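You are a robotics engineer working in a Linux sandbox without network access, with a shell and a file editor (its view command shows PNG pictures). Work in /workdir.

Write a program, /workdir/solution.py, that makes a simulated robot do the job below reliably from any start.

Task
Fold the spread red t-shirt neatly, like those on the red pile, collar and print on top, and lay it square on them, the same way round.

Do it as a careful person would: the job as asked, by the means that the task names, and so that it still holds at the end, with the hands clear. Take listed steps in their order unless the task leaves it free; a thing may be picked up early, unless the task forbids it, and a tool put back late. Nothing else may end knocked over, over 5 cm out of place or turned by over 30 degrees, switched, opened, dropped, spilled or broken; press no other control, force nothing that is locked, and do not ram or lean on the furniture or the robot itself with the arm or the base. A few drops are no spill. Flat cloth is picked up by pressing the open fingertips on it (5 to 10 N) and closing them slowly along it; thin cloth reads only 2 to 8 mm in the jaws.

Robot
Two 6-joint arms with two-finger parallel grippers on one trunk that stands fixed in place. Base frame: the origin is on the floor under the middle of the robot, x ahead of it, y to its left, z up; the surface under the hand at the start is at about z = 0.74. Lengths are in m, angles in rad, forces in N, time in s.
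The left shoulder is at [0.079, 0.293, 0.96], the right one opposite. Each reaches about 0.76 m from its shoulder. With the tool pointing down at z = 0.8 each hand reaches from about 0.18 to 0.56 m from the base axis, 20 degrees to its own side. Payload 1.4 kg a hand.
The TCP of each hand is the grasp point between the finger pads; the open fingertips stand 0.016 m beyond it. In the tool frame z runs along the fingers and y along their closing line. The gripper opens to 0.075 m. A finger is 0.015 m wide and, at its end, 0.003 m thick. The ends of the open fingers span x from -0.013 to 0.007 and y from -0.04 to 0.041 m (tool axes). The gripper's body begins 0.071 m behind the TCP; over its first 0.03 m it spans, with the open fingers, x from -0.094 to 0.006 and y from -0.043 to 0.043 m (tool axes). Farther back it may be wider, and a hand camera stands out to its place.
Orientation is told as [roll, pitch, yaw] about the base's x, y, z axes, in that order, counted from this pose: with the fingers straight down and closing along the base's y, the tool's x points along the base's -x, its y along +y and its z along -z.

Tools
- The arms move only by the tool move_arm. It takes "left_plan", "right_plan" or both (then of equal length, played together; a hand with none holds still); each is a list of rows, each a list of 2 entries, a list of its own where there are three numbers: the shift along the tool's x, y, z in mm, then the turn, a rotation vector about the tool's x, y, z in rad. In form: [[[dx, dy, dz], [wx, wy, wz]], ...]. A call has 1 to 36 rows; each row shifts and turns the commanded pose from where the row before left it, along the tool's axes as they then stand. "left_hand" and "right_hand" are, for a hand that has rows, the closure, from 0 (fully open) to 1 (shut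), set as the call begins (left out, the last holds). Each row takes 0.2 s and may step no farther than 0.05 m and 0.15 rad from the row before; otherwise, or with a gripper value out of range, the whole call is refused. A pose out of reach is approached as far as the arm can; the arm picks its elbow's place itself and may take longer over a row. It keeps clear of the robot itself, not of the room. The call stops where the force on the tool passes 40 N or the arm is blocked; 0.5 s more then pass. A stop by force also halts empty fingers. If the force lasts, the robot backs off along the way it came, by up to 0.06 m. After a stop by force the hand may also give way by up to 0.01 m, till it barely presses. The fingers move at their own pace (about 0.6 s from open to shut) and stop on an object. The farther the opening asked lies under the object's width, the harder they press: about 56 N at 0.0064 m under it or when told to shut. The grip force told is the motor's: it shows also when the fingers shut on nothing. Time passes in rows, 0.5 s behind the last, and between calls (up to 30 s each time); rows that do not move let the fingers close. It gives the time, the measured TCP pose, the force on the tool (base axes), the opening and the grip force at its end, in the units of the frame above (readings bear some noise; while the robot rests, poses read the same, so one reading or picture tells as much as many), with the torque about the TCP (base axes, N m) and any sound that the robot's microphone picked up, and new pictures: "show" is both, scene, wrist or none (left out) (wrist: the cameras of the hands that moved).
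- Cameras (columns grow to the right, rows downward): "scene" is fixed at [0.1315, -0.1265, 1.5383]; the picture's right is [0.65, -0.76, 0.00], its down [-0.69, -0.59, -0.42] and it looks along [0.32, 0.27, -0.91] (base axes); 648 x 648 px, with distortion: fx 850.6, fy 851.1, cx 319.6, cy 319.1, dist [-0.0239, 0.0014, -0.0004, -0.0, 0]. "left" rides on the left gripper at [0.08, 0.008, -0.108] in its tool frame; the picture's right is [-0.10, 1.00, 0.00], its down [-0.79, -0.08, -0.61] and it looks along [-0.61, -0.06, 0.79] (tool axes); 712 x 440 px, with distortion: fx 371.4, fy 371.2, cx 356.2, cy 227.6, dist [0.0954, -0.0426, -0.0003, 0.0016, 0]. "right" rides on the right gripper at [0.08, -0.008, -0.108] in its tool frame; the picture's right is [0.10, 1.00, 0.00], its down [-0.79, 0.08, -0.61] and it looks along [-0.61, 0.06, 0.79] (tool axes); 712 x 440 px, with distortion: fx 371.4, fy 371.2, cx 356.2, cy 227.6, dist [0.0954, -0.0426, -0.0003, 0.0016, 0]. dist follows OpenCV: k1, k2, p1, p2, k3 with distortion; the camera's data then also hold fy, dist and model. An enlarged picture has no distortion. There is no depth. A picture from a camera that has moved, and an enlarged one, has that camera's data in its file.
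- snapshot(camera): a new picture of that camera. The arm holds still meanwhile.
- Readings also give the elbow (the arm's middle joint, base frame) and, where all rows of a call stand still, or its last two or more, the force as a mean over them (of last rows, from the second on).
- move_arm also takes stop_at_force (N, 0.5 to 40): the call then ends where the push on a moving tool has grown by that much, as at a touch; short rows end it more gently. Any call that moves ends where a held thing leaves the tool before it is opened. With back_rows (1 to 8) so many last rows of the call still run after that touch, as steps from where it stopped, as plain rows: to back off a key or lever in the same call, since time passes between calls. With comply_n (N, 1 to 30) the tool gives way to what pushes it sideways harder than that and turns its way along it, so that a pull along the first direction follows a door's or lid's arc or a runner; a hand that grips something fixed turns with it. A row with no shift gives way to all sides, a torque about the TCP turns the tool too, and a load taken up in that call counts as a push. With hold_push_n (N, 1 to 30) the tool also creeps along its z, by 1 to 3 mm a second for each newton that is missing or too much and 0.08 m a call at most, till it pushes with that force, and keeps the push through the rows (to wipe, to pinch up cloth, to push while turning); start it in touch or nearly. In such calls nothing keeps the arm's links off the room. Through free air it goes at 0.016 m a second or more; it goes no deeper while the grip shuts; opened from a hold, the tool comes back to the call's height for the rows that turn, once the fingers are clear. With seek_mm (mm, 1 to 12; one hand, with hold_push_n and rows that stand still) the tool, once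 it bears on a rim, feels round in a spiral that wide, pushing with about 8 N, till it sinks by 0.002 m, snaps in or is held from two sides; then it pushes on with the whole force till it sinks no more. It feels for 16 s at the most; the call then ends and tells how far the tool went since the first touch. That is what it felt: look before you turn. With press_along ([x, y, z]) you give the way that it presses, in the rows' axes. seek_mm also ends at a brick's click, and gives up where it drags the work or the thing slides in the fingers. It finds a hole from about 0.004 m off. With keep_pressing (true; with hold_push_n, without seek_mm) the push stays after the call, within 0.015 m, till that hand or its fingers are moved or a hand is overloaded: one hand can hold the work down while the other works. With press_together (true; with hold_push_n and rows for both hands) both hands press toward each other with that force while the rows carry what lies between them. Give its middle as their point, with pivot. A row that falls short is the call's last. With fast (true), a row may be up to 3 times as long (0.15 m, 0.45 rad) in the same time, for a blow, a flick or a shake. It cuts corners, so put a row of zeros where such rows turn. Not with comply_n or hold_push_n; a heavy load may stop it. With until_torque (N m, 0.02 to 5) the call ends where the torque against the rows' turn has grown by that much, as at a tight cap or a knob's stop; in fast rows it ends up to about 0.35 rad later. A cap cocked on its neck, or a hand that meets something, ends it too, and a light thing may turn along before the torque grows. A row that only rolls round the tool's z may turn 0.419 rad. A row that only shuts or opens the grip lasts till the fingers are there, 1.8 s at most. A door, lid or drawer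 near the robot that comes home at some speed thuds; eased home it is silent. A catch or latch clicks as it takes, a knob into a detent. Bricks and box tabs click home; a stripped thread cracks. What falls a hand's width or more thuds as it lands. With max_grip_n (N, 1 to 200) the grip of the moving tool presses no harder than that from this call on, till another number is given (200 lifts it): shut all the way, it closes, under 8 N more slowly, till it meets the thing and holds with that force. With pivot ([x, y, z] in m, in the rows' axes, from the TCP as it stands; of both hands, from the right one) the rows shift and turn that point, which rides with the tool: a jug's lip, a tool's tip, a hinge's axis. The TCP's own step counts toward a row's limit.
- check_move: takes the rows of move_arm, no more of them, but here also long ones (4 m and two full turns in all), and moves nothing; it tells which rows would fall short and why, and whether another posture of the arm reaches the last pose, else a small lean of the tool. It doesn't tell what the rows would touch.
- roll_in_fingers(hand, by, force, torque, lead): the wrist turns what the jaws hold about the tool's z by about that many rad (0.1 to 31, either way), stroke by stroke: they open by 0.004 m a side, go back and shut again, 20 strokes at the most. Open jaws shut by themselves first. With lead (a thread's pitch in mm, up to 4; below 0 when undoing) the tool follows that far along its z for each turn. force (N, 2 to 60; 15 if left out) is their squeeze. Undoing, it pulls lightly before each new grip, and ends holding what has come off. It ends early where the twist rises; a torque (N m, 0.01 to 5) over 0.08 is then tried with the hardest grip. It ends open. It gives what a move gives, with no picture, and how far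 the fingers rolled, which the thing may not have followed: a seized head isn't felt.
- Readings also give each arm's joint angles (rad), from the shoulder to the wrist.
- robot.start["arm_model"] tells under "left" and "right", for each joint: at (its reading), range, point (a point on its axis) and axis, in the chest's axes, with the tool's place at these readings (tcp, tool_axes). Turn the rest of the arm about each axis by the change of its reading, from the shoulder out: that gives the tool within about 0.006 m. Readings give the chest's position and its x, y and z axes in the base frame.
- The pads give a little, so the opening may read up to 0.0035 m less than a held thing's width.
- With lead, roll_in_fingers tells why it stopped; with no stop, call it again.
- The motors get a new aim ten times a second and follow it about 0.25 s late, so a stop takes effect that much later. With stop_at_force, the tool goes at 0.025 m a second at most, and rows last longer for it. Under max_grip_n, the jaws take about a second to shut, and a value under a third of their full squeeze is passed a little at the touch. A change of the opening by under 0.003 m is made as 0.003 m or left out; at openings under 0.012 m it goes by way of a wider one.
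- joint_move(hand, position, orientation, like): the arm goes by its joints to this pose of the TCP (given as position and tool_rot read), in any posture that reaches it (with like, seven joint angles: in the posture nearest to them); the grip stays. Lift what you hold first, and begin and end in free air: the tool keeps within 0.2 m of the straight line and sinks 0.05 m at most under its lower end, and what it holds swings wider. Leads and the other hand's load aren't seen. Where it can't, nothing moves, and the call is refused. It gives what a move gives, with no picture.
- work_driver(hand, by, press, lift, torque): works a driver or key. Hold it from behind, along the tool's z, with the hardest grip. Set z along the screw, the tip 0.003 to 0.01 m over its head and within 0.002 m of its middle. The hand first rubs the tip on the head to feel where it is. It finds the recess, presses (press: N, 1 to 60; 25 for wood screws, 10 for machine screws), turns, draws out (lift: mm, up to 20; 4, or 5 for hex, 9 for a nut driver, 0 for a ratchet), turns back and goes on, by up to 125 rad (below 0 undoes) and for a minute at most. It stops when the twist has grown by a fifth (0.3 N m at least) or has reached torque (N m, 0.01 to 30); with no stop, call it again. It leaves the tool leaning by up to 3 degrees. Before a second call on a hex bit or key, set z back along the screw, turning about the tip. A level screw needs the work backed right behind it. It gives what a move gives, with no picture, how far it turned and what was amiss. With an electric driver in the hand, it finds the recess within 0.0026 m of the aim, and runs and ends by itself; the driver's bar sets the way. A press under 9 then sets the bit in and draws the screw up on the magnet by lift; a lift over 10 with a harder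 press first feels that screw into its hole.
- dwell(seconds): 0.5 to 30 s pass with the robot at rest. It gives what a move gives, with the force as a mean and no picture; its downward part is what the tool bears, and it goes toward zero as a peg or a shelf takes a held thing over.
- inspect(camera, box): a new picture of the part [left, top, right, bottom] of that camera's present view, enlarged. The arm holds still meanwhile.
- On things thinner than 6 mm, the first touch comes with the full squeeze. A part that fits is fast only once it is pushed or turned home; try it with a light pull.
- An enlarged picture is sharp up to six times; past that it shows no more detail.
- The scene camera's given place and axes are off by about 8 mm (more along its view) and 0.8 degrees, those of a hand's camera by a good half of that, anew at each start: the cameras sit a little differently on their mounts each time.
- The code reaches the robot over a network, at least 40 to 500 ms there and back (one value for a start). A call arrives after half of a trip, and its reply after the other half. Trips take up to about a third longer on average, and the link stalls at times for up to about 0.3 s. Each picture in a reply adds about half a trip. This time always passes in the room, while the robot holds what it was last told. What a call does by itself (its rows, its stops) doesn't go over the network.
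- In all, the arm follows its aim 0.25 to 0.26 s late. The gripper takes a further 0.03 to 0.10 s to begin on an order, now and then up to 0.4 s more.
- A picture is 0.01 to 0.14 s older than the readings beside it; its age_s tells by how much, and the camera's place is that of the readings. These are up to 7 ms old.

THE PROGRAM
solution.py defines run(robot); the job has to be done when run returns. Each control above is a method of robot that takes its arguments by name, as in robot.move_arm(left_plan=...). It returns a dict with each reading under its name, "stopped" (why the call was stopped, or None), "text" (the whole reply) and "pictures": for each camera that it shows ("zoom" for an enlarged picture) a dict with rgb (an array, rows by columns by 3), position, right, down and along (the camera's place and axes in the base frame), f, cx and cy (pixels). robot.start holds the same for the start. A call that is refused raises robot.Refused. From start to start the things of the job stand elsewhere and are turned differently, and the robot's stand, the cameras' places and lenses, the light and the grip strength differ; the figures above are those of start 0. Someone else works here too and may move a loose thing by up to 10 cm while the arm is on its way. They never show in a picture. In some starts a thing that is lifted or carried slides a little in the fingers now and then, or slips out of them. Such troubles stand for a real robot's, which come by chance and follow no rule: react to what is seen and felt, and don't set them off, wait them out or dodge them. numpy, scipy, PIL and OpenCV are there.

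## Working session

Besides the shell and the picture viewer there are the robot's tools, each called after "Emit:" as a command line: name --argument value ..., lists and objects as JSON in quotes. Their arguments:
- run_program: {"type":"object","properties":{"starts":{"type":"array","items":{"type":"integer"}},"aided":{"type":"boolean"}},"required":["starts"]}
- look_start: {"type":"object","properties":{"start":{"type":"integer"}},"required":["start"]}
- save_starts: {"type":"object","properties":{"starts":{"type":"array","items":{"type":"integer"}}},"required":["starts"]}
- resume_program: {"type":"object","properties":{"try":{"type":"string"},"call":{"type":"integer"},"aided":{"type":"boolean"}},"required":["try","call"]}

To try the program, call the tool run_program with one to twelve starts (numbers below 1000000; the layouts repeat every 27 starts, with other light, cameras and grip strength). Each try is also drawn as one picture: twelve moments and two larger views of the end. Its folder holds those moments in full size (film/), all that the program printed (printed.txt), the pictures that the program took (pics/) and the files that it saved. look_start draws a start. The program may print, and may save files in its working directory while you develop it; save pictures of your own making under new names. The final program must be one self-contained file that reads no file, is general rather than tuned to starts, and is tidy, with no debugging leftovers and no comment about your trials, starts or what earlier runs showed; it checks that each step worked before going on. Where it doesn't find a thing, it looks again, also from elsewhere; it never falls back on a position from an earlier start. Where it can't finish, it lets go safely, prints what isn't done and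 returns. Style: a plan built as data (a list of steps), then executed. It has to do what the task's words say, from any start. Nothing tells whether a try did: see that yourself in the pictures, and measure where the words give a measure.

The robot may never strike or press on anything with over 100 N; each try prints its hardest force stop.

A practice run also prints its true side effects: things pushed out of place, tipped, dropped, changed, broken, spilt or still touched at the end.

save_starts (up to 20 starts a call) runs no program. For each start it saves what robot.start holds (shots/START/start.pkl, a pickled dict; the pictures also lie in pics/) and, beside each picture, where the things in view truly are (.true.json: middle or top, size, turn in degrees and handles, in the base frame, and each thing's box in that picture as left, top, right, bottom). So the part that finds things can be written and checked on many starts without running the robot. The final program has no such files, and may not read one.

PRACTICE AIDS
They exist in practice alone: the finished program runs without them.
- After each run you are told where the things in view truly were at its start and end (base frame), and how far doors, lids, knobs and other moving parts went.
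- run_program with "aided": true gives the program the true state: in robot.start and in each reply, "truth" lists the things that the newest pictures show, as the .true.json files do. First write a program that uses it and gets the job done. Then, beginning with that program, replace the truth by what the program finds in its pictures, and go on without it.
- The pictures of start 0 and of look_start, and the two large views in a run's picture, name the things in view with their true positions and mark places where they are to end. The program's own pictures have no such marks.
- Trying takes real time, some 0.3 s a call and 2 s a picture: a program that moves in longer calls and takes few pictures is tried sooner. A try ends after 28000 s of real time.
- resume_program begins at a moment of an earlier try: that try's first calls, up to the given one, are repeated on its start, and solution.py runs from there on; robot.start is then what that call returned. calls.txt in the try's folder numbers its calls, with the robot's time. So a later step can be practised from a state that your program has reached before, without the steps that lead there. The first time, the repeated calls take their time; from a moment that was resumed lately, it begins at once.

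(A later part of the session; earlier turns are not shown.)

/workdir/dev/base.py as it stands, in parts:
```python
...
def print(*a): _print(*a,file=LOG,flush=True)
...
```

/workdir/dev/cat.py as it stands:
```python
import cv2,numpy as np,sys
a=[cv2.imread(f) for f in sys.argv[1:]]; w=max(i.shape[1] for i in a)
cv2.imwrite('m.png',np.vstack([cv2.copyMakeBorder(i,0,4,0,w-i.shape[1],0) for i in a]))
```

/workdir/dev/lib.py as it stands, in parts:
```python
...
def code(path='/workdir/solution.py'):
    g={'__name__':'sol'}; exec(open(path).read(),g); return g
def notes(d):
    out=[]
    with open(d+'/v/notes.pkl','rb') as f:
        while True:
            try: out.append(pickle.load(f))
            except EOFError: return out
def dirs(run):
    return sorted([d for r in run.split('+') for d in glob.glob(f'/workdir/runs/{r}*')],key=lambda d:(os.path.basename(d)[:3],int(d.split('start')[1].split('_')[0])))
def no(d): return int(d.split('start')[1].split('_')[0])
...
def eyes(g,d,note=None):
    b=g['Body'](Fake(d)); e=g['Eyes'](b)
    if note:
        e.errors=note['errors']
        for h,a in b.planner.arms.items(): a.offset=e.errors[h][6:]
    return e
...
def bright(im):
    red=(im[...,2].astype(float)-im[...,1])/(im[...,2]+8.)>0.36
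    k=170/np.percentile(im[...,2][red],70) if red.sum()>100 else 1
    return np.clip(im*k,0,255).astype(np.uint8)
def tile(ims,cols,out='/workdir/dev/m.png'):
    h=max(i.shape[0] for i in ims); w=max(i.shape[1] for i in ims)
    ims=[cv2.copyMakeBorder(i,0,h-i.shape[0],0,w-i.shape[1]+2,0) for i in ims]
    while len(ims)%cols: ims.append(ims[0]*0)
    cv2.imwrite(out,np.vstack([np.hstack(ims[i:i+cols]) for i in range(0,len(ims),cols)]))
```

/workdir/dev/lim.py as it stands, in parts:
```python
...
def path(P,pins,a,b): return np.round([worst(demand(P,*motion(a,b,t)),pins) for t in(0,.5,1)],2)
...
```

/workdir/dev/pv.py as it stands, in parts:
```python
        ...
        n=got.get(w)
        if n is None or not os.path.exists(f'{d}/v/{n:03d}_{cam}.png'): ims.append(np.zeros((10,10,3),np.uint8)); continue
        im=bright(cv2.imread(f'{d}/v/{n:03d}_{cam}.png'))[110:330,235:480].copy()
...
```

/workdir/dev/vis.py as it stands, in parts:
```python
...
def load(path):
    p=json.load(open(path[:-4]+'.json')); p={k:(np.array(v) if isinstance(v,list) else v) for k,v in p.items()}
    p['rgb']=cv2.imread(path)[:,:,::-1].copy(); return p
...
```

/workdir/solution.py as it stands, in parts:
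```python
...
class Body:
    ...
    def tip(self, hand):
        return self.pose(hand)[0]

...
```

View /workdir/dev/a.png

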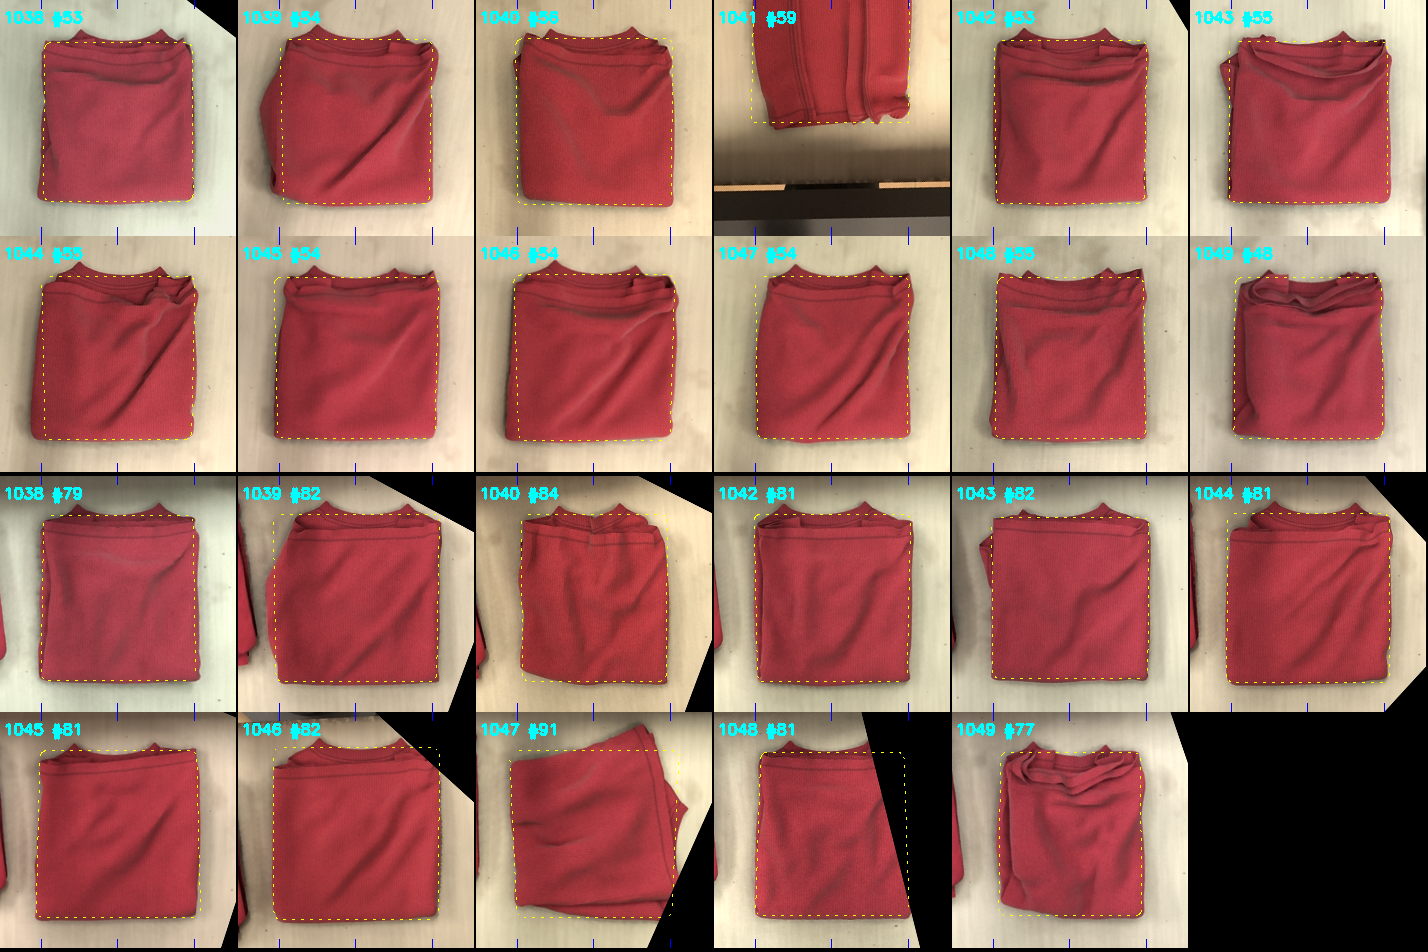

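View /workdir/dev/m.png

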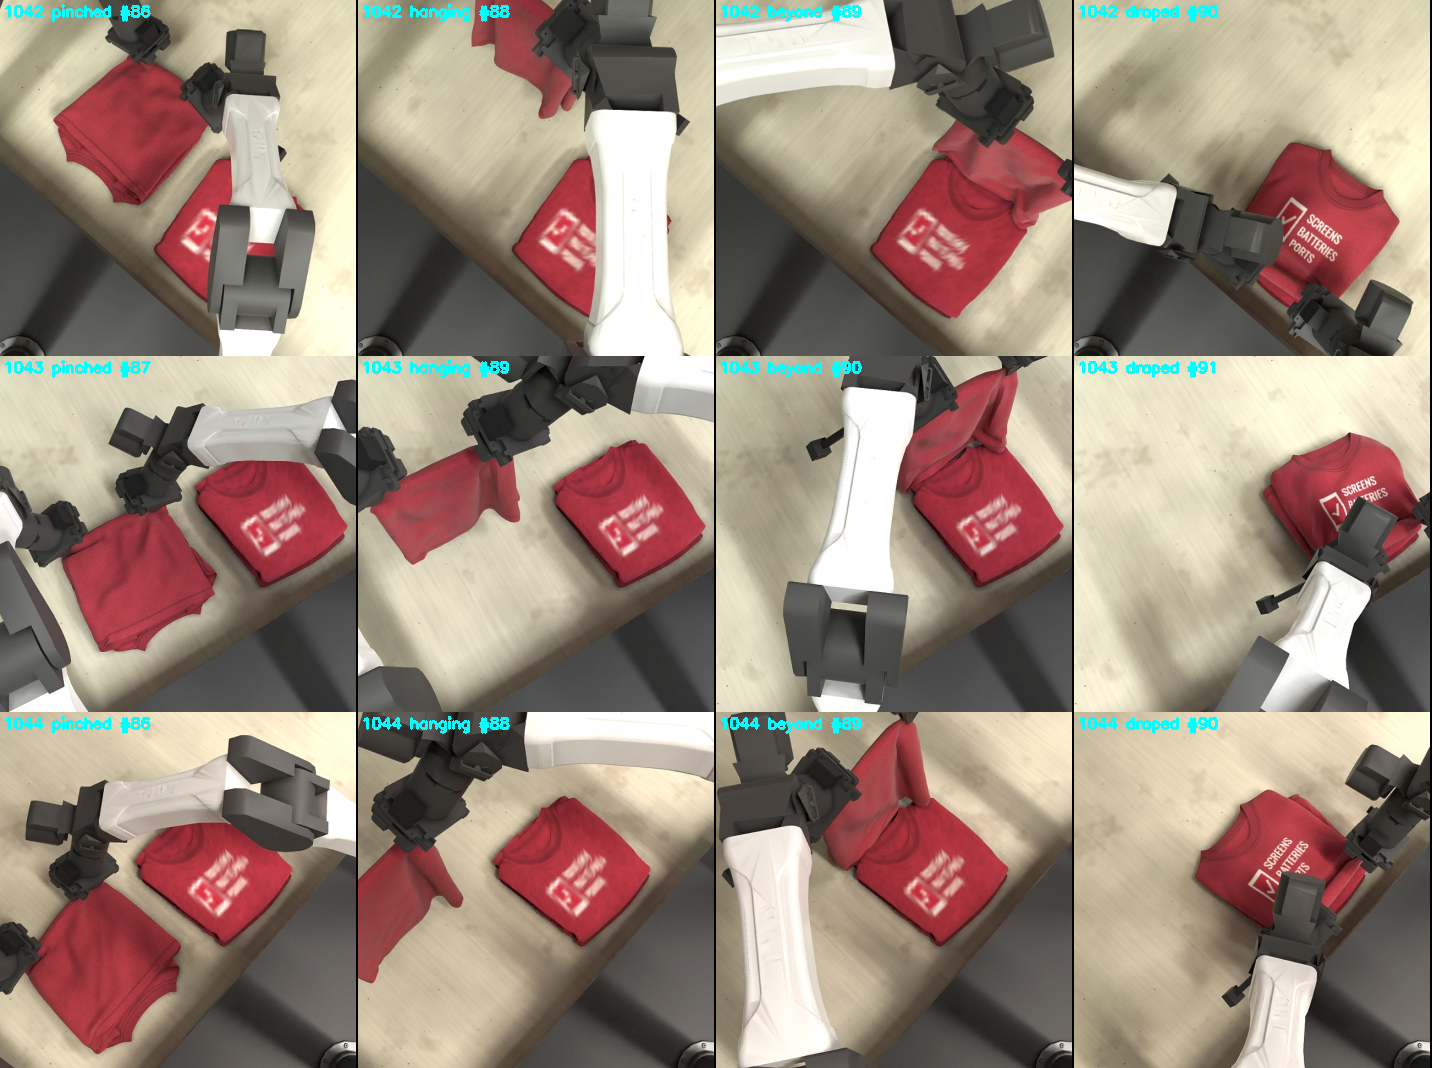

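```bash
cd /workdir/dev && cat > dstat2.py <<'E'
# lateral positions (mm) in the hands' frame: neck, hem corners (left,right), cuffs
import sys,re
from lib import *
def I(x): return np.round(np.array(x)*1000).astype(int).tolist()
for d in dirs(sys.argv[1]):
    g=code(d+'/solution.py'); cur=''; got=[]
    for nt in notes(d):
        if nt['what'].startswith('==='): cur=nt['what']
        elif 'lay the' in cur and nt['what'] in('pinched','hanging','beyond','draped'): got.append(nt)
    if not got: continue
    calls=[]
    with open(d+'/v/calls.pkl','rb') as f:
        while True:
            try: calls.append(pickle.load(f))
            except EOFError: break
    e=eyes(g,d,got[-1]); out=[]
    for nt in got:
        e.body.reading=calls[nt['n']-1][1]; l,r=e.body.tip('left'),e.body.tip('right')
        t=nt['truth'].get('small red t-shirt'); u=(l-r)/np.linalg.norm(l-r)
        f=lambda p:(np.array(p)-(l+r)/2)@u
        a,b=f(t['own_corners'][0]),f(t['own_corners'][1])
        out.append(f"{nt['what'][:4]} n{I(f(t['neck'])):4d} hem{I((a+b)/2):4d} gap{I(abs(a-b)):4d}")
    print(no(d),' | '.join(out),'sep',I(np.linalg.norm(l-r)))
E
python3 dstat2.py 024+025
```

```text
1038 pinc n   3 hem   0 gap  97 | hang n  -4 hem   6 gap 154 | beyo n  -6 hem   6 gap 169 | drap n   1 hem  10 gap 187 sep 175
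1039 pinc n   0 hem  -2 gap 126 | hang n  13 hem -10 gap 228 | beyo n   1 hem -10 gap 234 | drap n  10 hem  -7 gap 236 sep 187
1040 pinc n   3 hem  -8 gap 125 | hang n  -7 hem   4 gap 107 | beyo n  -6 hem   9 gap 122 | drap n -36 hem -11 gap 149 sep 147
1042 pinc n  -9 hem   1 gap 113 | hang n  11 hem  -1 gap 137 | beyo n  -2 hem -16 gap 161 | drap n   4 hem  -6 gap 173 sep 164
1043 pinc n  -8 hem  -1 gap 119 | hang n -23 hem  -3 gap 152 | beyo n -25 hem  -4 gap 172 | drap n -35 hem -10 gap 193 sep 166
1044 pinc n   8 hem   6 gap 144 | hang n  17 hem   7 gap 172 | beyo n  11 hem   0 gap 171 | drap n  30 hem  10 gap 201 sep 185
1045 pinc n  -4 hem  10 gap 120 | hang n   7 hem  16 gap 146 | beyo n  -1 hem   5 gap 146 | drap n   8 hem  19 gap 174 sep 187
1046 pinc n  11 hem   5 gap 145 | hang n  20 hem   4 gap 159 | beyo n   9 hem  -4 gap 161 | drap n  23 hem   3 gap 186 sep 182
1047 pinc n 113 hem  97 gap  44 | hang n 113 hem -24 gap 129 | beyo n 118 hem  27 gap 111 | drap n 118 hem  11 gap  86 sep 171
1048 pinc n   5 hem  15 gap 109 | hang n   3 hem   3 gap 156 | beyo n  -6 hem  -3 gap 177 | drap n   0 hem  -1 gap 205 sep 174
1049 pinc n   5 hem  14 gap  88 | hang n  -4 hem   8 gap 111 | beyo n  -6 hem   3 gap 126 | drap n -29 hem  -5 gap 126 sep 150
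1050 pinc n   9 hem  16 gap  88 | hang n  16 hem   4 gap 134 | beyo n  13 hem  -6 gap 142 | drap n  23 hem   6 gap 160 sep 160
1051 pinc n   4 hem   4 gap 101 | hang n   8 hem -15 gap 170 | beyo n  -2 hem -26 gap 186 | drap n  -1 hem -24 gap 195 sep 168
1052 pinc n  12 hem   4 gap 112 | hang n   6 hem   4 gap 159 | beyo n  -1 hem   0 gap 176 | drap n   0 hem   6 gap 199 sep 146
1053 pinc n  17 hem   0 gap 119 | hang n  13 hem  -6 gap 148 | beyo n   4 hem  -7 gap 155 | drap n  14 hem  -5 gap 160 sep 149
1054 pinc n   8 hem   1 gap 107 | hang n   2 hem  -3 gap 105 | beyo n  -7 hem  -9 gap  99 | drap n  10 hem  -3 gap 120 sep 151
1055 pinc n   4 hem   1 gap 107 | hang n -15 hem -28 gap 155 | beyo n -22 hem -36 gap 155 | drap n -20 hem -30 gap 173 sep 156
1056 pinc n  12 hem   4 gap 103 | hang n  17 hem -13 gap 165 | beyo n  13 hem -15 gap 170 | drap n  26 hem -11 gap 187 sep 149
1057 pinc n  -4 hem  22 gap 104 | pinc n   8 hem  35 gap 107 | hang n   1 hem   8 gap 140 | beyo n  -3 hem   0 gap 153 | drap n  16 hem  23 gap 169 sep 153
1058 pinc n   1 hem   2 gap 124 | hang n   8 hem   5 gap 135 | beyo n  -1 hem  -5 gap 141 | drap n   2 hem   8 gap 178 sep 158
1059 pinc n   3 hem  -7 gap  67 | hang n  -9 hem -31 gap 132 | beyo n -21 hem -37 gap 185 | drap n -31 hem -43 gap 176 sep 145
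1060 pinc n  39 hem  15 gap 154 | hang n  29 hem  -1 gap 175 | beyo n  25 hem  -7 gap 165 | drap n  36 hem  -5 gap 212 sep 195
1061 pinc n   9 hem   3 gap  89 | hang n  14 hem  -2 gap 130 | beyo n   7 hem  16 gap 173 | drap n  22 hem  -1 gap 161 sep 152
```

```bash
cd /workdir && sed -n '/def turn_sideways/,/^PLAN/p' dev/old_job.py; for r in 013 014 015 016 017 018 019 020 021 022; do d=$(ls -d runs/${r}_* | head -1); echo "$d $(ls -d runs/${r}_* | wc -l): $(grep -h '^===' $d/log.txt 2>/dev/null | cut -c5-40 | tr '\n' '|')"; done
```

```text
    def turn_sideways(self):
        y = max(0.02, self.pile.middle[1] + self.pile.sizes[1] / 2 + 0.335)
        self.slide({"left": (0.38, 0.16, -0.4), "right": (0.05, -0.15, 0.4)}, np.array([0.495, y]), np.pi / 2, TABLE_Z + 0.004)

    def fold(self, side, places):
        body = self.body
        outward = lambda slant: self.shirt.heading + side * (np.pi / 2 - slant)
        self.hold(lambda: {h: Grip(self.shirt.at(along, side * across), outward(slant), outer)
                           for h, (along, across, slant, outer, line) in places.items()})
        shirt, way = self.shirt, []
        held = {h: shirt.own(body.tip(h)[:2]) * [1, side] for h in places}
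        for t in np.r_[np.linspace(0, np.pi, 11)[1:], np.pi]:
            way.append({})
            for hand, (along, across) in held.items():
                slant, outer, line = places[hand][2:]
                radius = across - line
                swing = slant * np.cos(min(np.pi, t * (1 + T["lead"]))) - (T["over"] * np.sin(t) if slant else 0)
                way[-1][hand] = Goal(shirt.at(along - (T["slack"] * np.sin(t) if slant else 0), side * (across - radius * (1 - np.cos(t)))),
                                     TABLE_Z + 0.008 + 0.012 * t / np.pi + T["arc"] * radius * np.sin(t),
                                     wrap(outward(swing) - outer * np.pi / 2), care=(1, 1, 0.5))
        if T["mid"]:
            for part in (way[:3], way[3:5], way[5:7], way[7:9]):
                body.move(part, show="both")
            way = way[9:]
        body.move(way, show="wrist")
        body.settle(way[-1], within=0.006)
        self.release({h: unit(outward(0)) * -0.012 for h in places})

    def fold_side(self, side):
        corner = np.array([0.375, 0.278])
        spot = corner + T["dc"] * (np.array([0.51, -0.86]) if T["slant"] > 0.6 else np.array([-0.86, -0.51]) if T["slant"] < 0 else np.array([-0.06, -0.2]))
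        sleeve = (*spot, T["slant"], -side, T["top_line"])
        if T["pre"]:
            self.fold(side, {"left": (*sleeve[:4], 0.19)})
            self.shirt.sizes[1 - side:3 - side] = 0.182
            self.look()
            sleeve = (0.405, self.shirt.edge(side, 0.405), 0.0, -side, T["top_line"])
        self.fold(side, {"right": (0.022, 0.182, 0.0, side, T["hem_line"]), "left": sleeve})
        self.shirt.sizes[1 - side:3 - side] = 0.107
        self.shirt.heights = (TABLE_Z + 0.002, TABLE_Z + 0.007)
        self.look()

    def draw_closer(self):
        self.slide({"left": (0.41, 0.07, -0.3), "right": (0.06, 0.07, 0.3)},
                   np.array([0.345, self.shirt.middle[1]]), np.pi / 2, TABLE_Z + 0.015)

    def turn_collar_near(self):
        self.slide({"left": (0.44, 0.0, -0.7), "right": (0.13, 0.0, 0.5)}, np.array([0.475, 0.0]), np.pi, TABLE_Z + 0.015)

    def fold_in_half(self):
        body = self.body
        grips = self.hold(lambda: {h: Grip(self.shirt.at(0.474, -s * (self.shirt.edge(-s, 0.46) - T["sh_l"])), self.shirt.heading, -s, z=TABLE_Z + 0.004, tilt=0.45, opening=T["sh_op"], follow=T["sh_follow"])
                                   for h, s in SIGN.items()})
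        held = {h: self.shirt.own(body.tip(h)[:2]) for h in HANDS}
        start = np.mean([a for a, _ in held.values()])

        def goals(along, z):
            return {h: Goal(self.shirt.at(along, held[h][1]), z, wrap(self.shirt.heading + s * np.pi / 2), 0, 0.5, care=(1, 1, 0.5))
                    for h, s in SIGN.items()}

        body.move([goals(start - 0.01, 0.78), goals(start - 0.01, 0.86), goals(start, T["top"])], stride=0.025, show="both")
        self.shirt = self.shirt.moved(self.shirt.at(Shirt.MIDDLE + 0.115), self.shirt.heading)
        self.shirt, share = self.eyes.refine(self.eyes.views(), self.shirt, [self.pile], np.r_[0.03, 0.01, 0.02, np.zeros(4)])
        NOTE(self, "lifted", share)
        end = 0.478 - start + 0.004
        body.move([goals(0.21, 0.965), goals(0.14, 0.92), goals(0.08, 0.85), goals(end + 0.025, 0.80)], stride=T["sh_stride"], show="both")
        self.shirt, share = self.eyes.refine(self.eyes.views(), self.shirt, [self.pile], np.r_[0.02, 0.005, 0.01, np.zeros(4)])
        NOTE(self, "over", share)
        body.move(goals(end, 0.762), stride=0.02)
        body.settle(goals(end, 0.762), within=0.005)
        self.release({h: unit(self.shirt.heading) * -0.012 for h in HANDS})
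        self.shirt = Packet([*self.shirt.at(0.117), wrap(self.shirt.heading + np.pi), *self.pile.sizes], (TABLE_Z + 0.004, TABLE_Z + 0.014))
        self.look()

    def find_pile(self):
        views = self.look_down(self.pile.middle - [0.06, -0.03])
        self.pile = self.eyes.search(views, self.pile, 0.15, 0.0, [self.shirt])
        self.pile, share = self.eyes.refine(views, self.pile, [self.shirt], np.r_[0.03, 0.03, 0, 0, 0])
        NOTE(self, "pile", share)

    def bring_beside(self):
        y = max(-0.15, self.pile.middle[1] + 0.32)
        self.slide({"left": (0.0, 0.075, -1.2), "right": (0.0, -0.075, 1.2)}, np.array([self.pile.middle[0], y]), self.pile.heading, TABLE_Z + 0.025)

    def draw_on(self):
        body, pile = self.body, self.pile
        self.hold(lambda: {"right": Grip(self.shirt.at(0, -self.shirt.sizes[1] / 2), self.shirt.heading - np.pi / 2, -1,
                                         z=TABLE_Z + 0.012, opening=T["side_op"])})
        along, across = self.shirt.own(body.tip("right")[:2])
        top, side = 0.781, pile.sizes[1] / 2
        goal = lambda l, z: {"right": Goal(pile.at(along, l), z, pile.heading, care=(3, 3, 1))}
        way = [goal(side + 0.07, top + 0.01), goal(side + 0.01, top + T["lift"]), goal(-0.02, top + T["lift"]), goal(across, top + 0.014)]
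        if pile.own(body.tip("right")[:2])[1] > side + 0.15:
            way.insert(0, goal(side + 0.13, TABLE_Z + 0.02))
        body.move([{"right": body.here("right", rise=0.015)}] + way, stride=0.025, show="wrist")
        body.settle(way[-1])
        self.release({"right": unit(pile.heading - np.pi / 2) * 0.012}, gap=0.04)

    def inspect(self):
        self.look_down(self.pile.middle - [0.06, -0.03])
        self.glance({"right": Goal(self.pile.middle + [0.0, 0.12], 0.95, yaw=-1.2, tilt=-0.1, firm=0.1)}, gaps={"right": 0.0})
        NOTE(self, "end")


PLAN = [("find the shirt and the pile", Job.survey, ()),
runs/013_start110 9: 
runs/014_start2 3: 
runs/015_start0 12: find the shirt and the pile|turn the shirt sideways|fold the near side in|draw the shirt closer|fold the far side in|turn the collar toward the robot|fold the chest over|
runs/016_start0 12: find the shirt and the pile|turn the shirt sideways|fold the near side in|draw the shirt closer|fold the far side in|turn the collar toward the robot|fold the chest over|bring it beside the pile|look for the pile|draw it onto the pile|inspect|
runs/017_start0 2: test|
runs/018_start0 12: find the shirt and the pile|turn the shirt sideways|fold the near side in|draw the shirt closer|fold the far side in|turn the hem toward the robot|fold the hem up to the collar|turn the folded shirt round|push the pile within reach of both h|lay the shirt on the pile|push the pile back|inspect|
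runs/019_start4 2: find the shirt and the pile|push the pile within reach of both h|push the pile back|
runs/020_start17 1: find the shirt and the pile|push the pile within reach of both h|push the pile back|
runs/021_start17 9: find the shirt and the pile|push the pile within reach of both h|push the pile back|
runs/022_start1000 12: find the shirt and the pile|slide the shirt into place for its r|fold the right side in|slide the shirt into place for its l|fold the left side in|fold the hem up to the collar|turn the folded shirt round|push the pile within reach of both h|lay the shirt on the pile|push the pile back|inspect|
```

```bash
cd /workdir/dev && (BARE=1 python3 stage.py 016 'turn the collar' look last 6 0.002 -0.05,0.53,-0.2,0.2 && cp m.png m1.png; BARE=1 python3 stage.py 016 'fold the chest' look last 6 0.002 -0.2,0.2,-0.2,0.2 && cp m.png m2.png && python3 cat.py m1.png m2.png) 2>&1 | tail -3
```

```text
(no output)
```

View /workdir/dev/m.png

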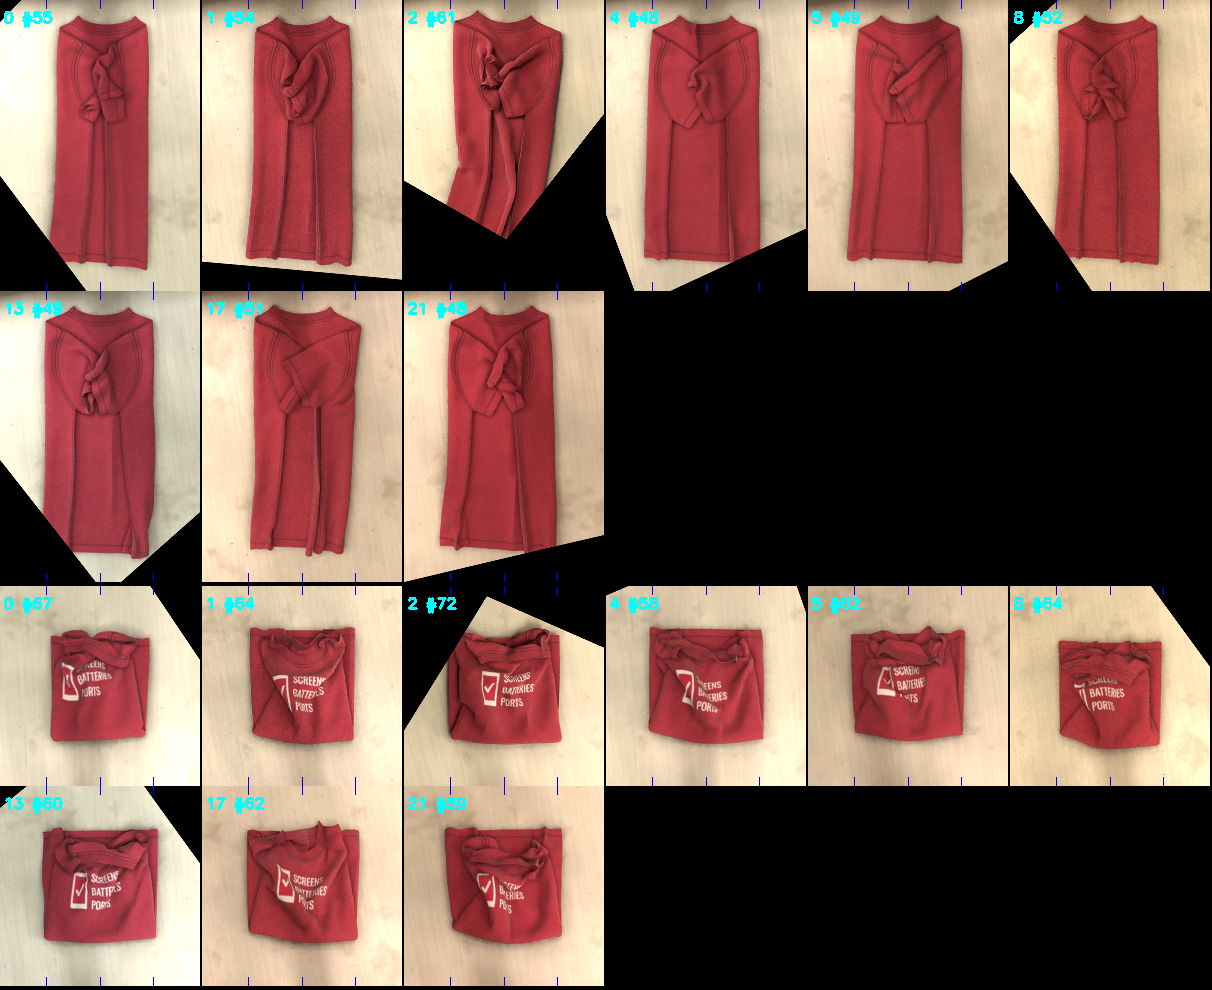

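```bash
cd /workdir/dev && cat > gv.py <<'E'
# gv.py RUN starts step notes : wrist close-ups
from lib import *
run,starts,step,whats=sys.argv[1:5]; ims=[]; whats=whats.split(',')
for d in dirs(run):
    if str(no(d)) not in starts.split(','): continue
    cur=''; got={}
    for nt in notes(d):
        if nt['what'].startswith('==='): cur=nt['what']
        elif step in cur: got[nt['what']]=nt['n']
    for cam in ('left','right'):
        for w in whats:
            n=got.get(w,0)
            while n>0 and not os.path.exists(f'{d}/v/{n:03d}_{cam}.png'): n-=1
            im=bright(cv2.imread(f'{d}/v/{n:03d}_{cam}.png'))[60:290,240:470]
            cv2.putText(im,f'{no(d)} {cam[0]} {w}',(3,16),0,.5,(255,255,0),2); ims.append(im)
tile(ims,len(whats)*2)
E
python3 gv.py 024+025 1044,1048,1043,1056,1058 'lay the shirt' pinched,hanging,draped
```

```text
(no output)
```

View /workdir/dev/m.png

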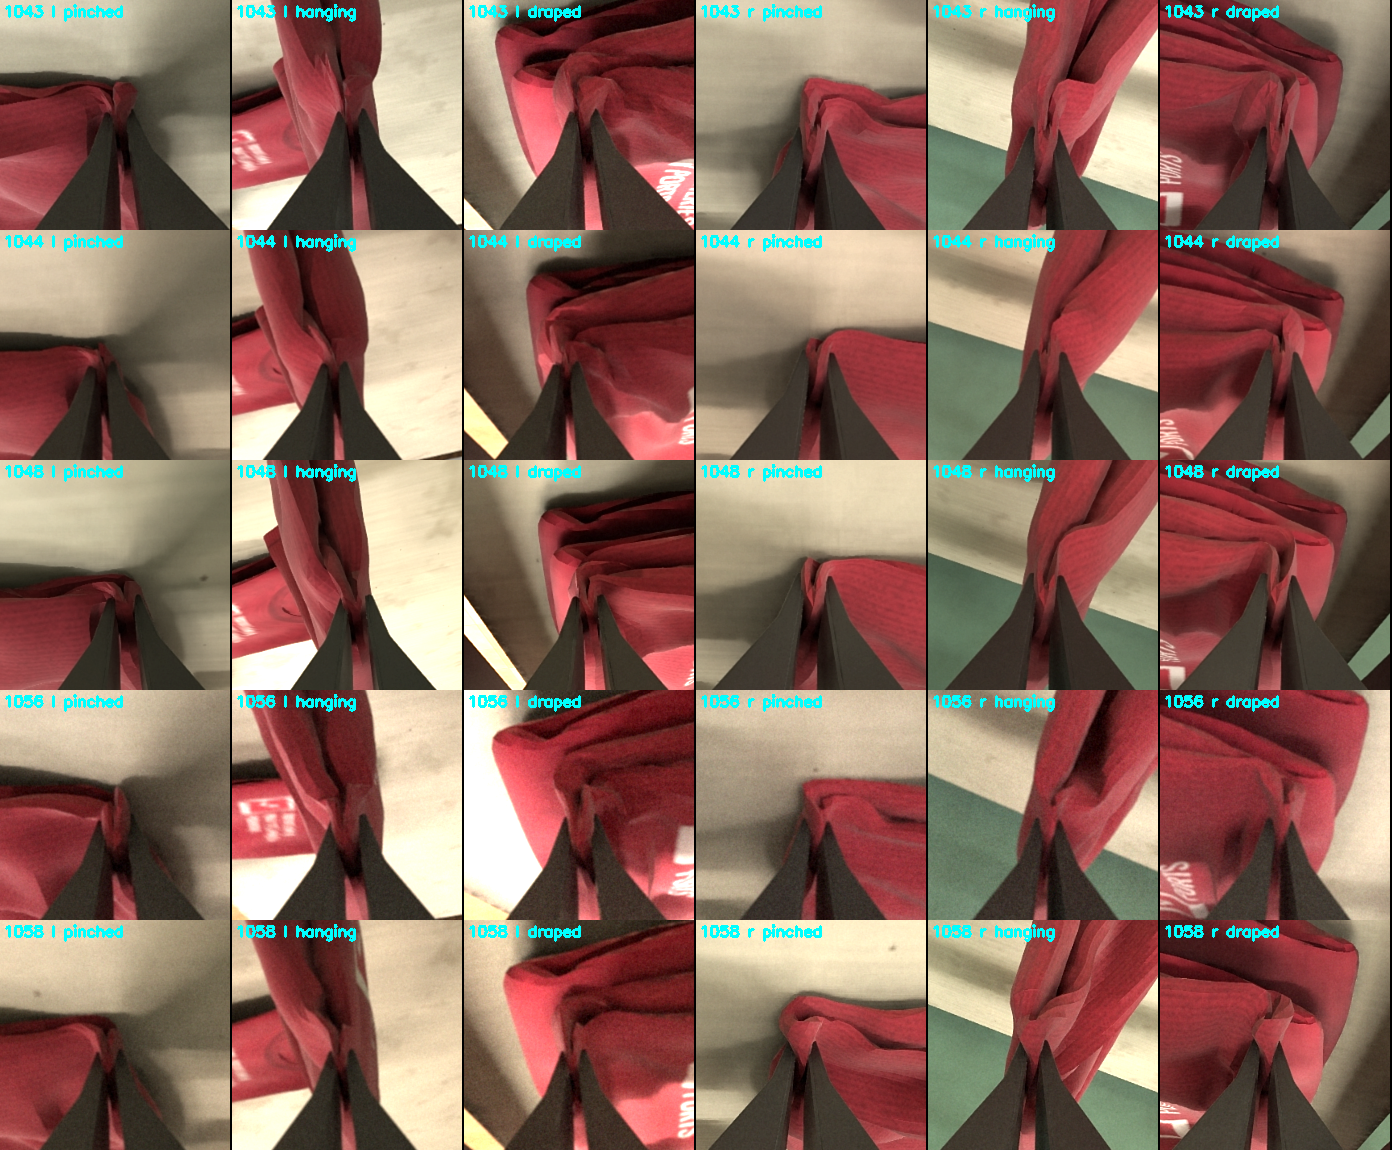

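```bash
cd /workdir/dev && cat > dstat3.py <<'E'
# distance (mm) from the hands' line: neck, hem corner left/right, cuff left/right
import sys,re
from lib import *
def I(x): return np.round(np.array(x)*1000).astype(int).tolist()
for d in dirs(sys.argv[1]):
    g=code(d+'/solution.py'); cur=''; got=[]
    for nt in notes(d):
        if nt['what'].startswith('==='): cur=nt['what']
        elif 'lay the' in cur and nt['what'] in('pinched','hanging','draped'): got.append(nt)
    if not got: continue
    calls=[]
    with open(d+'/v/calls.pkl','rb') as f:
        while True:
            try: calls.append(pickle.load(f))
            except EOFError: break
    e=eyes(g,d,got[-1]); out=[]
    for nt in got[-3:]:
        e.body.reading=calls[nt['n']-1][1]; l,r=e.body.tip('left'),e.body.tip('right')
        t=nt['truth'].get('small red t-shirt'); u=(l-r)/np.linalg.norm(l-r)
        f=lambda p:(np.array(p)-(l+r)/2)@u
        dist=lambda p:np.linalg.norm(np.cross(np.array(p)-l,u))
        oc=t['own_corners']
        out.append(f"{nt['what'][:4]} n({I(dist(t['neck']))},{I(f(t['neck'])):3d}) h"+''.join(f"({I(dist(p))},{I(f(p)):4d})" for p in oc[:2])+' c'+''.join(f"({I(dist(p)):3d},{I(f(p)):3d})" for p in oc[2:]))
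    print(no(d),' | '.join(out))
E
python3 dstat3.py 024+025
```

```text
1038 pinc n(215,  3) h(208,  48)(211, -49) c(113, 23)( 99,-41) | hang n(226, -4) h(204,  84)(206, -71) c(137, 19)(120,-41) | drap n(198,  1) h(170, 103)(152, -83) c(115, 19)(107,-33)
1039 pinc n(209,  0) h(200,  61)(137, -65) c(101, 33)(108,-15) | hang n(240, 13) h(205, 104)(199,-124) c(141, 29)(145, -4) | drap n(231, 10) h(190, 111)(180,-125) c(138, 27)(147,  9)
1040 pinc n(213,  3) h(190,  54)(210, -71) c(126, 32)( 84,-54) | hang n(232, -7) h(201,  57)(203, -50) c(145, 23)(146,-44) | drap n(210,-36) h(175,  64)(155, -85) c(132, 13)(141,-45)
1042 pinc n(210, -9) h(195,  57)(202, -56) c( 98, 41)(101,-43) | hang n(239, 11) h(197,  68)(221, -69) c(143, 35)(142,-35) | drap n(223,  4) h(184,  80)(180, -93) c(133, 34)(148,-19)
1043 pinc n(202, -8) h(193,  59)(204, -60) c(115, 11)( 86,-33) | hang n(227,-23) h(208,  73)(203, -79) c(130, -4)(123,-34) | drap n(209,-35) h(197,  86)(164,-107) c(120, -8)(128,-22)
1044 pinc n(222,  8) h(216,  78)(198, -66) c(105, 27)(108,-36) | hang n(235, 17) h(213,  93)(198, -79) c(139, 16)(134,-38) | drap n(215, 30) h(180, 111)(174, -90) c(119, 25)(130,-22)
1045 pinc n(206, -4) h(213,  70)(201, -50) c( 90, 27)(100,-41) | hang n(223,  7) h(210,  90)(211, -57) c(118, 22)(125,-34) | drap n(205,  8) h(185, 106)(184, -68) c(105, 25)(123,-24)
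1046 pinc n(215, 11) h(208,  77)(194, -68) c( 97, 31)(100,-29) | hang n(232, 20) h(211,  83)(194, -76) c(138, 21)(123,-24) | drap n(217, 23) h(179,  96)(178, -90) c(127, 25)(116,-26)
1047 pinc n(66,113) h(21, 119)(205,  75) c( 46,  9)(133, 12) | hang n(76,113) h(196, -89)(264,  40) c(193, 13)(141, 33) | drap n(80,118) h(165, -32)(254,  54) c(210, 15)(138, 43)
1048 pinc n(204,  5) h(203,  69)(201, -40) c(100, 54)( 83,-42) | hang n(231,  3) h(210,  81)(212, -75) c(137, 44)(118,-44) | drap n(226,  0) h(202, 101)(191,-104) c(135, 42)(148,-25)
1049 pinc n(197,  5) h(199,  58)(206, -30) c( 99, 49)( 74,-47) | hang n(219, -4) h(211,  64)(211, -48) c(128, 40)(109,-49) | drap n(207,-29) h(209,  58)(172, -68) c(133, 29)(122,-45)
1050 pinc n(205,  9) h(229,  60)(222, -29) c( 99, 59)( 92,-67) | hang n(214, 16) h(224,  71)(223, -63) c(121, 48)(112,-65) | drap n(196, 23) h(197,  86)(202, -74) c(110, 47)(122,-50)
1051 pinc n(208,  4) h(215,  54)(217, -47) c(107, 52)( 88,-48) | hang n(225,  8) h(221,  70)(229,-100) c(146, 45)(111,-48) | drap n(206, -1) h(199,  73)(194,-122) c(131, 37)( 94,-48)
1052 pinc n(206, 12) h(195,  60)(204, -52) c( 95, 53)( 79,-40) | hang n(233,  6) h(207,  83)(211, -76) c(135, 47)(105,-42) | drap n(218,  0) h(198, 105)(179, -93) c(129, 44)(118,-30)
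1053 pinc n(194, 17) h(211,  59)(203, -60) c( 78, 48)( 80,-46) | hang n(221, 13) h(216,  68)(211, -80) c(101, 48)(106,-45) | drap n(211, 14) h(207,  75)(178, -85) c( 99, 51)(113,-37)
1054 pinc n(189,  8) h(207,  55)(199, -53) c( 70, 53)( 72,-57) | hang n(220,  2) h(225,  49)(213, -56) c( 96, 50)(101,-64) | drap n(213, 10) h(219,  57)(179, -63) c( 97, 54)(112,-54)
1055 pinc n(200,  4) h(205,  55)(227, -53) c( 86, 47)( 74,-64) | hang n(225,-15) h(219,  50)(222,-105) c(118, 35)( 97,-70) | drap n(214,-20) h(209,  57)(198,-116) c(112, 32)(101,-56)
1056 pinc n(196, 12) h(202,  56)(203, -47) c( 98, 51)(104,-41) | hang n(221, 17) h(214,  69)(216, -96) c(131, 51)(134,-41) | drap n(224, 26) h(210,  82)(209,-105) c(135, 56)(144,-30)
1057 pinc n(201,  8) h(229,  89)(214, -18) c( 89, 58)( 75,-59) | hang n(216,  1) h(232,  78)(221, -62) c(106, 50)( 92,-69) | drap n(204, 16) h(200, 108)(204, -61) c( 96, 60)( 90,-63)
1058 pinc n(211,  1) h(219,  64)(197, -60) c( 99, 49)( 80,-53) | hang n(234,  8) h(223,  73)(213, -62) c(127, 46)(106,-52) | drap n(217,  2) h(185,  97)(196, -81) c(122, 40)(104,-54)
1059 pinc n(203,  3) h(200,  26)(231, -41) c(132, 32)( 85,-48) | hang n(225, -9) h(216,  35)(236, -97) c(164, 22)(114,-52) | drap n(198,-31) h(206,  45)(175,-132) c(142, -1)(119,-35)
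1060 pinc n(211, 39) h(204,  92)(174, -63) c( 84, 78)( 87,-56) | hang n(226, 29) h(207,  86)(186, -89) c(101, 67)(100,-56) | drap n(210, 36) h(172, 100)(147,-111) c( 84, 69)(102,-49)
1061 pinc n(195,  9) h(222,  48)(212, -41) c( 83, 43)( 75,-52) | hang n(213, 14) h(229,  63)(222, -67) c(101, 39)( 96,-53) | drap n(194, 22) h(209,  80)(191, -81) c( 96, 44)( 89,-49)
```

```bash
cd /workdir/dev && BARE=1 python3 stage.py 024 'fold the right' look last 6 0.0019 -0.03,0.53,-0.15,0.3 && cp m.png m1.png; BARE=1 python3 stage.py 024 'fold the left' look last 12 0.0029 -0.03,0.53,-0.16,0.18 && cp m.png m2.png && python3 cat.py m1.png m2.png; python3 fstat.py 024 | cut -c1-220
```

```text
fold the right : cuff truth before pinch | pinched | over | look ; neck pinched/look; held; tip at pinched
1038 cuff [378.554 264.222] [380.523 256.214] [358.455 -15.702] [348.368 -37.662] neck [473.477 -10.153] [472.52    0.851] [467.544   6.87 ] held [374. 251.] tip [386. 251.] hem [-7.334 38.736] fit [97.071 99.975]
1039 cuff [387.04  268.104] [393.358 258.302] [376.763  -3.367] [371.312 -20.551] neck [484.867  -4.892] [482.643   2.04 ] [478.388   9.907] held [377. 251.] tip [386. 252.] hem [ 1.866 49.607] fit [104.328 101.421]
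1040 cuff [386.096 266.54 ] [395.909 262.099] [359.717 -11.563] [345.22  -44.952] neck [490.122  -5.349] [483.751   8.948] [481.842  11.034] held [378. 248.] tip [401. 248.] hem [10.33  55.022] fit [112.865 105.934]
1041 cuff [384.466 261.931] [398.323 256.547] [380.738 -18.073] [366.473 -63.696] neck [477.894 -13.752] [476.088  -6.699] [471.255  -0.564] held [379. 249.] tip [381. 253.] hem [-9.402 54.721] fit [102.631 100.255]
1042 cuff [386.374 263.646] [397.676 251.929] [369.251  -6.878] [366.888 -31.946] neck [482.392 -11.   ] [484.061   2.046] [480.935   6.968] held [375. 250.] tip [393. 250.] hem [ 4.816 44.867] fit [101.614  99.513]
1043 cuff [387.769 268.787] [392.893 259.857] [365.535  -3.547] [360.716 -16.615] neck [483.579  -5.914] [482.413   6.071] [480.344  11.043] held [375. 251.] tip [391. 246.] hem [10.947 36.551] fit [104.619 110.198]
1044 cuff [385.604 259.513] [389.625 251.523] [367.33  -15.536] [355.409 -45.568] neck [480.327 -14.238] [477.295  -2.246] [472.277   4.741] held [375. 250.] tip [384. 250.] hem [-7.885 65.473] fit [114.645  92.257]
1045 cuff [382.842 266.835] [388.846 257.838] [370.972  -7.171] [363.984 -32.174] neck [476.973  -9.12 ] [476.968  -0.12 ] [472.966   5.878] held [377. 253.] tip [387. 252.] hem [-4.061 61.652] fit [112.169 102.221]
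1046 cuff [387.371 266.695] [393.515 254.768] [366.657  -6.574] [357.923 -28.681] neck [478.697  -9.227] [480.565   1.797] [476.493   7.748] held [376. 251.] tip [385. 247.] hem [ 0.649 75.028] fit [114.41   98.554]
1047 cuff [397.049 264.106] [397.943 252.961] [369.543 -10.52 ] [365.956 -46.341] neck [488.948 -12.43 ] [488.253   0.705] [482.981   8.268] held [380. 253.] tip [395. 250.] hem [ 9.251 54.71 ] fit [108.327  96.223]
1048 cuff [382.853 261.261] [387.413 249.087] [372.552 -21.551] [362.357 -54.202] neck [483.988 -11.601] [483.244  -4.569] [481.354  -1.498] held [376. 251.] tip [378. 249.] hem [ 5.617 41.847] fit [101.376  90.434]
1049 cuff [384.723 265.448] [387.489 256.374] [362.64   -8.072] [353.867 -37.855] neck [488.728  -6.333] [486.039   5.741] [482.17   10.843] held [374. 251.] tip [385. 250.] hem [14.154 54.964] fit [111.634  98.897]
fold the left : cuff truth before pinch | pinched | over | look ; neck pinched/look; held; tip at pinched
1038 cuff [381.568 264.493] [380.448 259.518] [358.057  -6.02 ] [359.767 -18.065] neck [472.951 -11.785] [471.192  -1.739] [467.314   3.355] held [372. 250.] tip [384. 246.] hem [-6.707 49.767] fit [109.991 107.166]
1039 cuff [405.822 255.883] [407.463 250.754] [369.481 -16.228] [367.14 -35.11] neck [496.446 -21.222] [492.449  -6.903] [489.74   -2.701] held [372. 251.] tip [398. 243.] hem [18.625 54.769] fit [113.765 103.743]
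1040 cuff [394.984 256.447] [405.939 253.289] [385.109 -11.438] [375.85  -29.306] neck [486.012 -18.898] [484.171  -7.87 ] [471.419   9.316] held [375. 252.] tip [379. 252.] hem [-15.967  55.369] fit [104.499 102.908]
1041 cuff [379.047 268.783] [379.025 263.783] [351.806 -14.1  ] [344.741 -29.069] neck [475.845  -5.644] [473.897   6.364] [471.915  10.373] held [372. 251.] tip [385. 252.] hem [ 7.086 50.412] fit [113.922 106.638]
1042 cuff [395.678 262.529] [396.559 257.506] [370.999 -17.963] [360.431 -41.719] neck [491.155 -12.82 ] [489.441  -0.776] [486.561   4.294] held [374. 252.] tip [382. 249.] hem [ 6.435 46.727] fit [111.989 100.252]
1043 cuff [385.291 258.609] [390.295 251.612] [376.442   2.604] [379.449  -8.394] neck [480.453 -16.334] [479.449  -9.335] [476.446  -4.337] held [377. 250.] tip [375. 248.] hem [-0.592 59.381] fit [112.611 102.965]
1044 cuff [389.431 262.643] [390.375 257.632] [358.43  -8.03] [351.275 -21.952] neck [483.378 -13.415] [481.511  -1.393] [477.589   5.651] held [370. 251.] tip [396. 245.] hem [ 4.172 60.899] fit [116.677 101.762]
1045 cuff [392.463 262.823] [394.355 254.797] [361.604 -21.785] [357.456 -32.73 ] neck [489.755 -11.521] [486.891  -1.481] [482.959   3.573] held [374. 252.] tip [394. 251.] hem [ 7.463 44.019] fit [109.217 105.671]
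1046 cuff [387.459 261.09 ] [389.464 256.092] [356.705 -10.938] [354.718 -25.939] neck [486.706 -12.82 ] [481.7    -5.825] [479.696  -0.827] held [373. 251.] tip [388. 247.] hem [ 5.642 57.746] fit [116.195 102.387]
1047 cuff [395.97  262.688] [401.563 251.476] [380.803 -14.943] [371.931 -38.634] neck [490.949 -12.971] [489.28   -3.904] [485.465   1.239] held [375. 250.] tip [387. 247.] hem [ 6.848 47.779] fit [115.168  98.055]
1048 cuff [388.134 275.741] [399.132 275.499] [379.959  -5.147] [370.389 -30.943] neck [490.174   3.433] [488.394  13.474] [486.461  16.517] held [374. 251.] tip [386. 249.] hem [10.323 60.993] fit [114.9   102.118]
1049 cuff [400.685 259.722] [399.365 251.769] [388.704 -14.017] [370.274 -49.307] neck [486.585 -18.944] [486.986  -8.953] [481.351   0.281] held [380. 251.] tip [381. 247.] hem [ 2.141 54.531] fit [110.141 102.364]
```

View /workdir/dev/m.png

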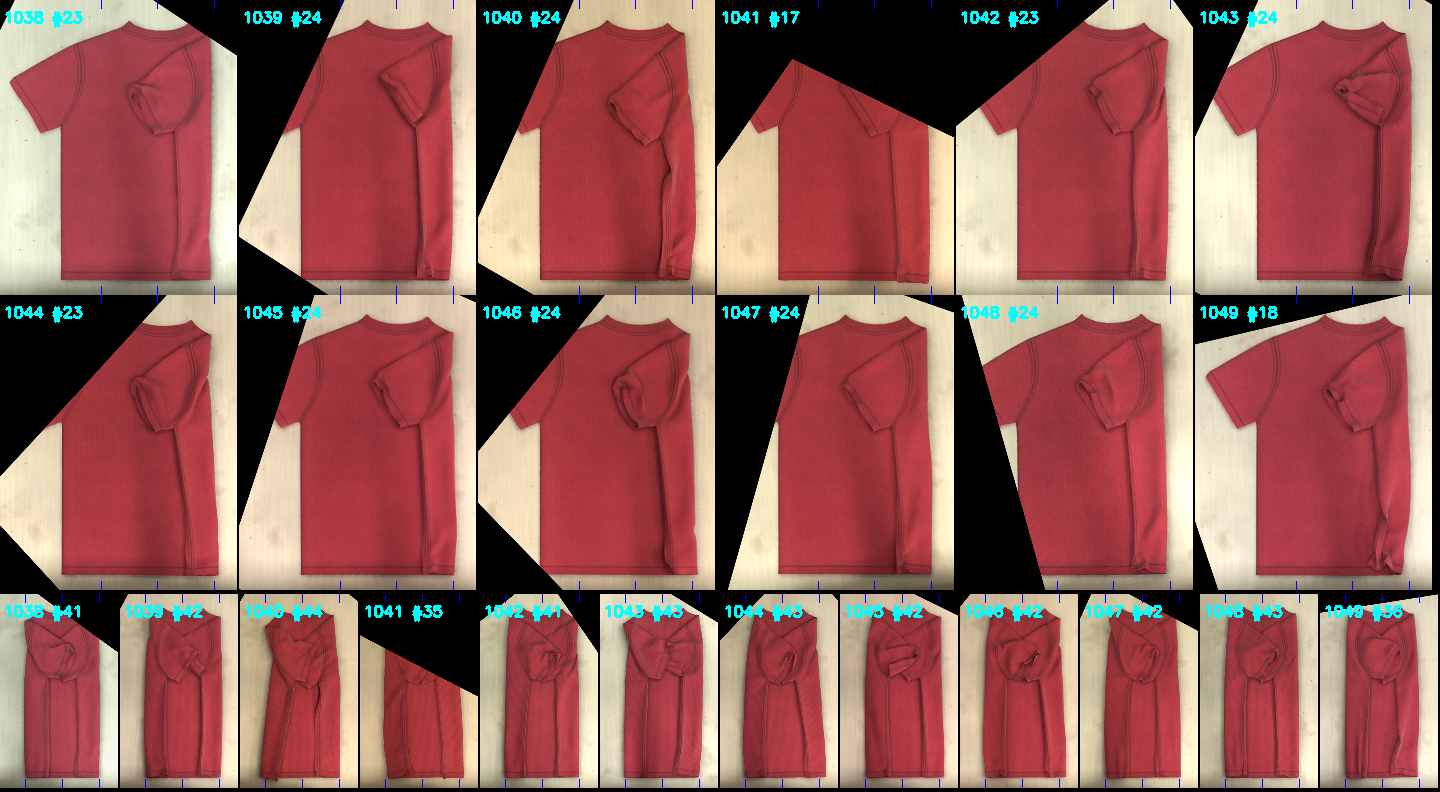

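```bash
cd /workdir/dev && BARE=1 python3 stage.py 024 'fold the left' look last 6 0.00125 0.22,0.52,-0.14,0.15 && cp m.png m1.png; BARE=1 python3 stage.py 025 'fold the left' look last 6 0.00125 0.22,0.52,-0.14,0.15 && cp m.png m2.png && python3 cat.py m1.png m2.png
```

```text
(no output)
```

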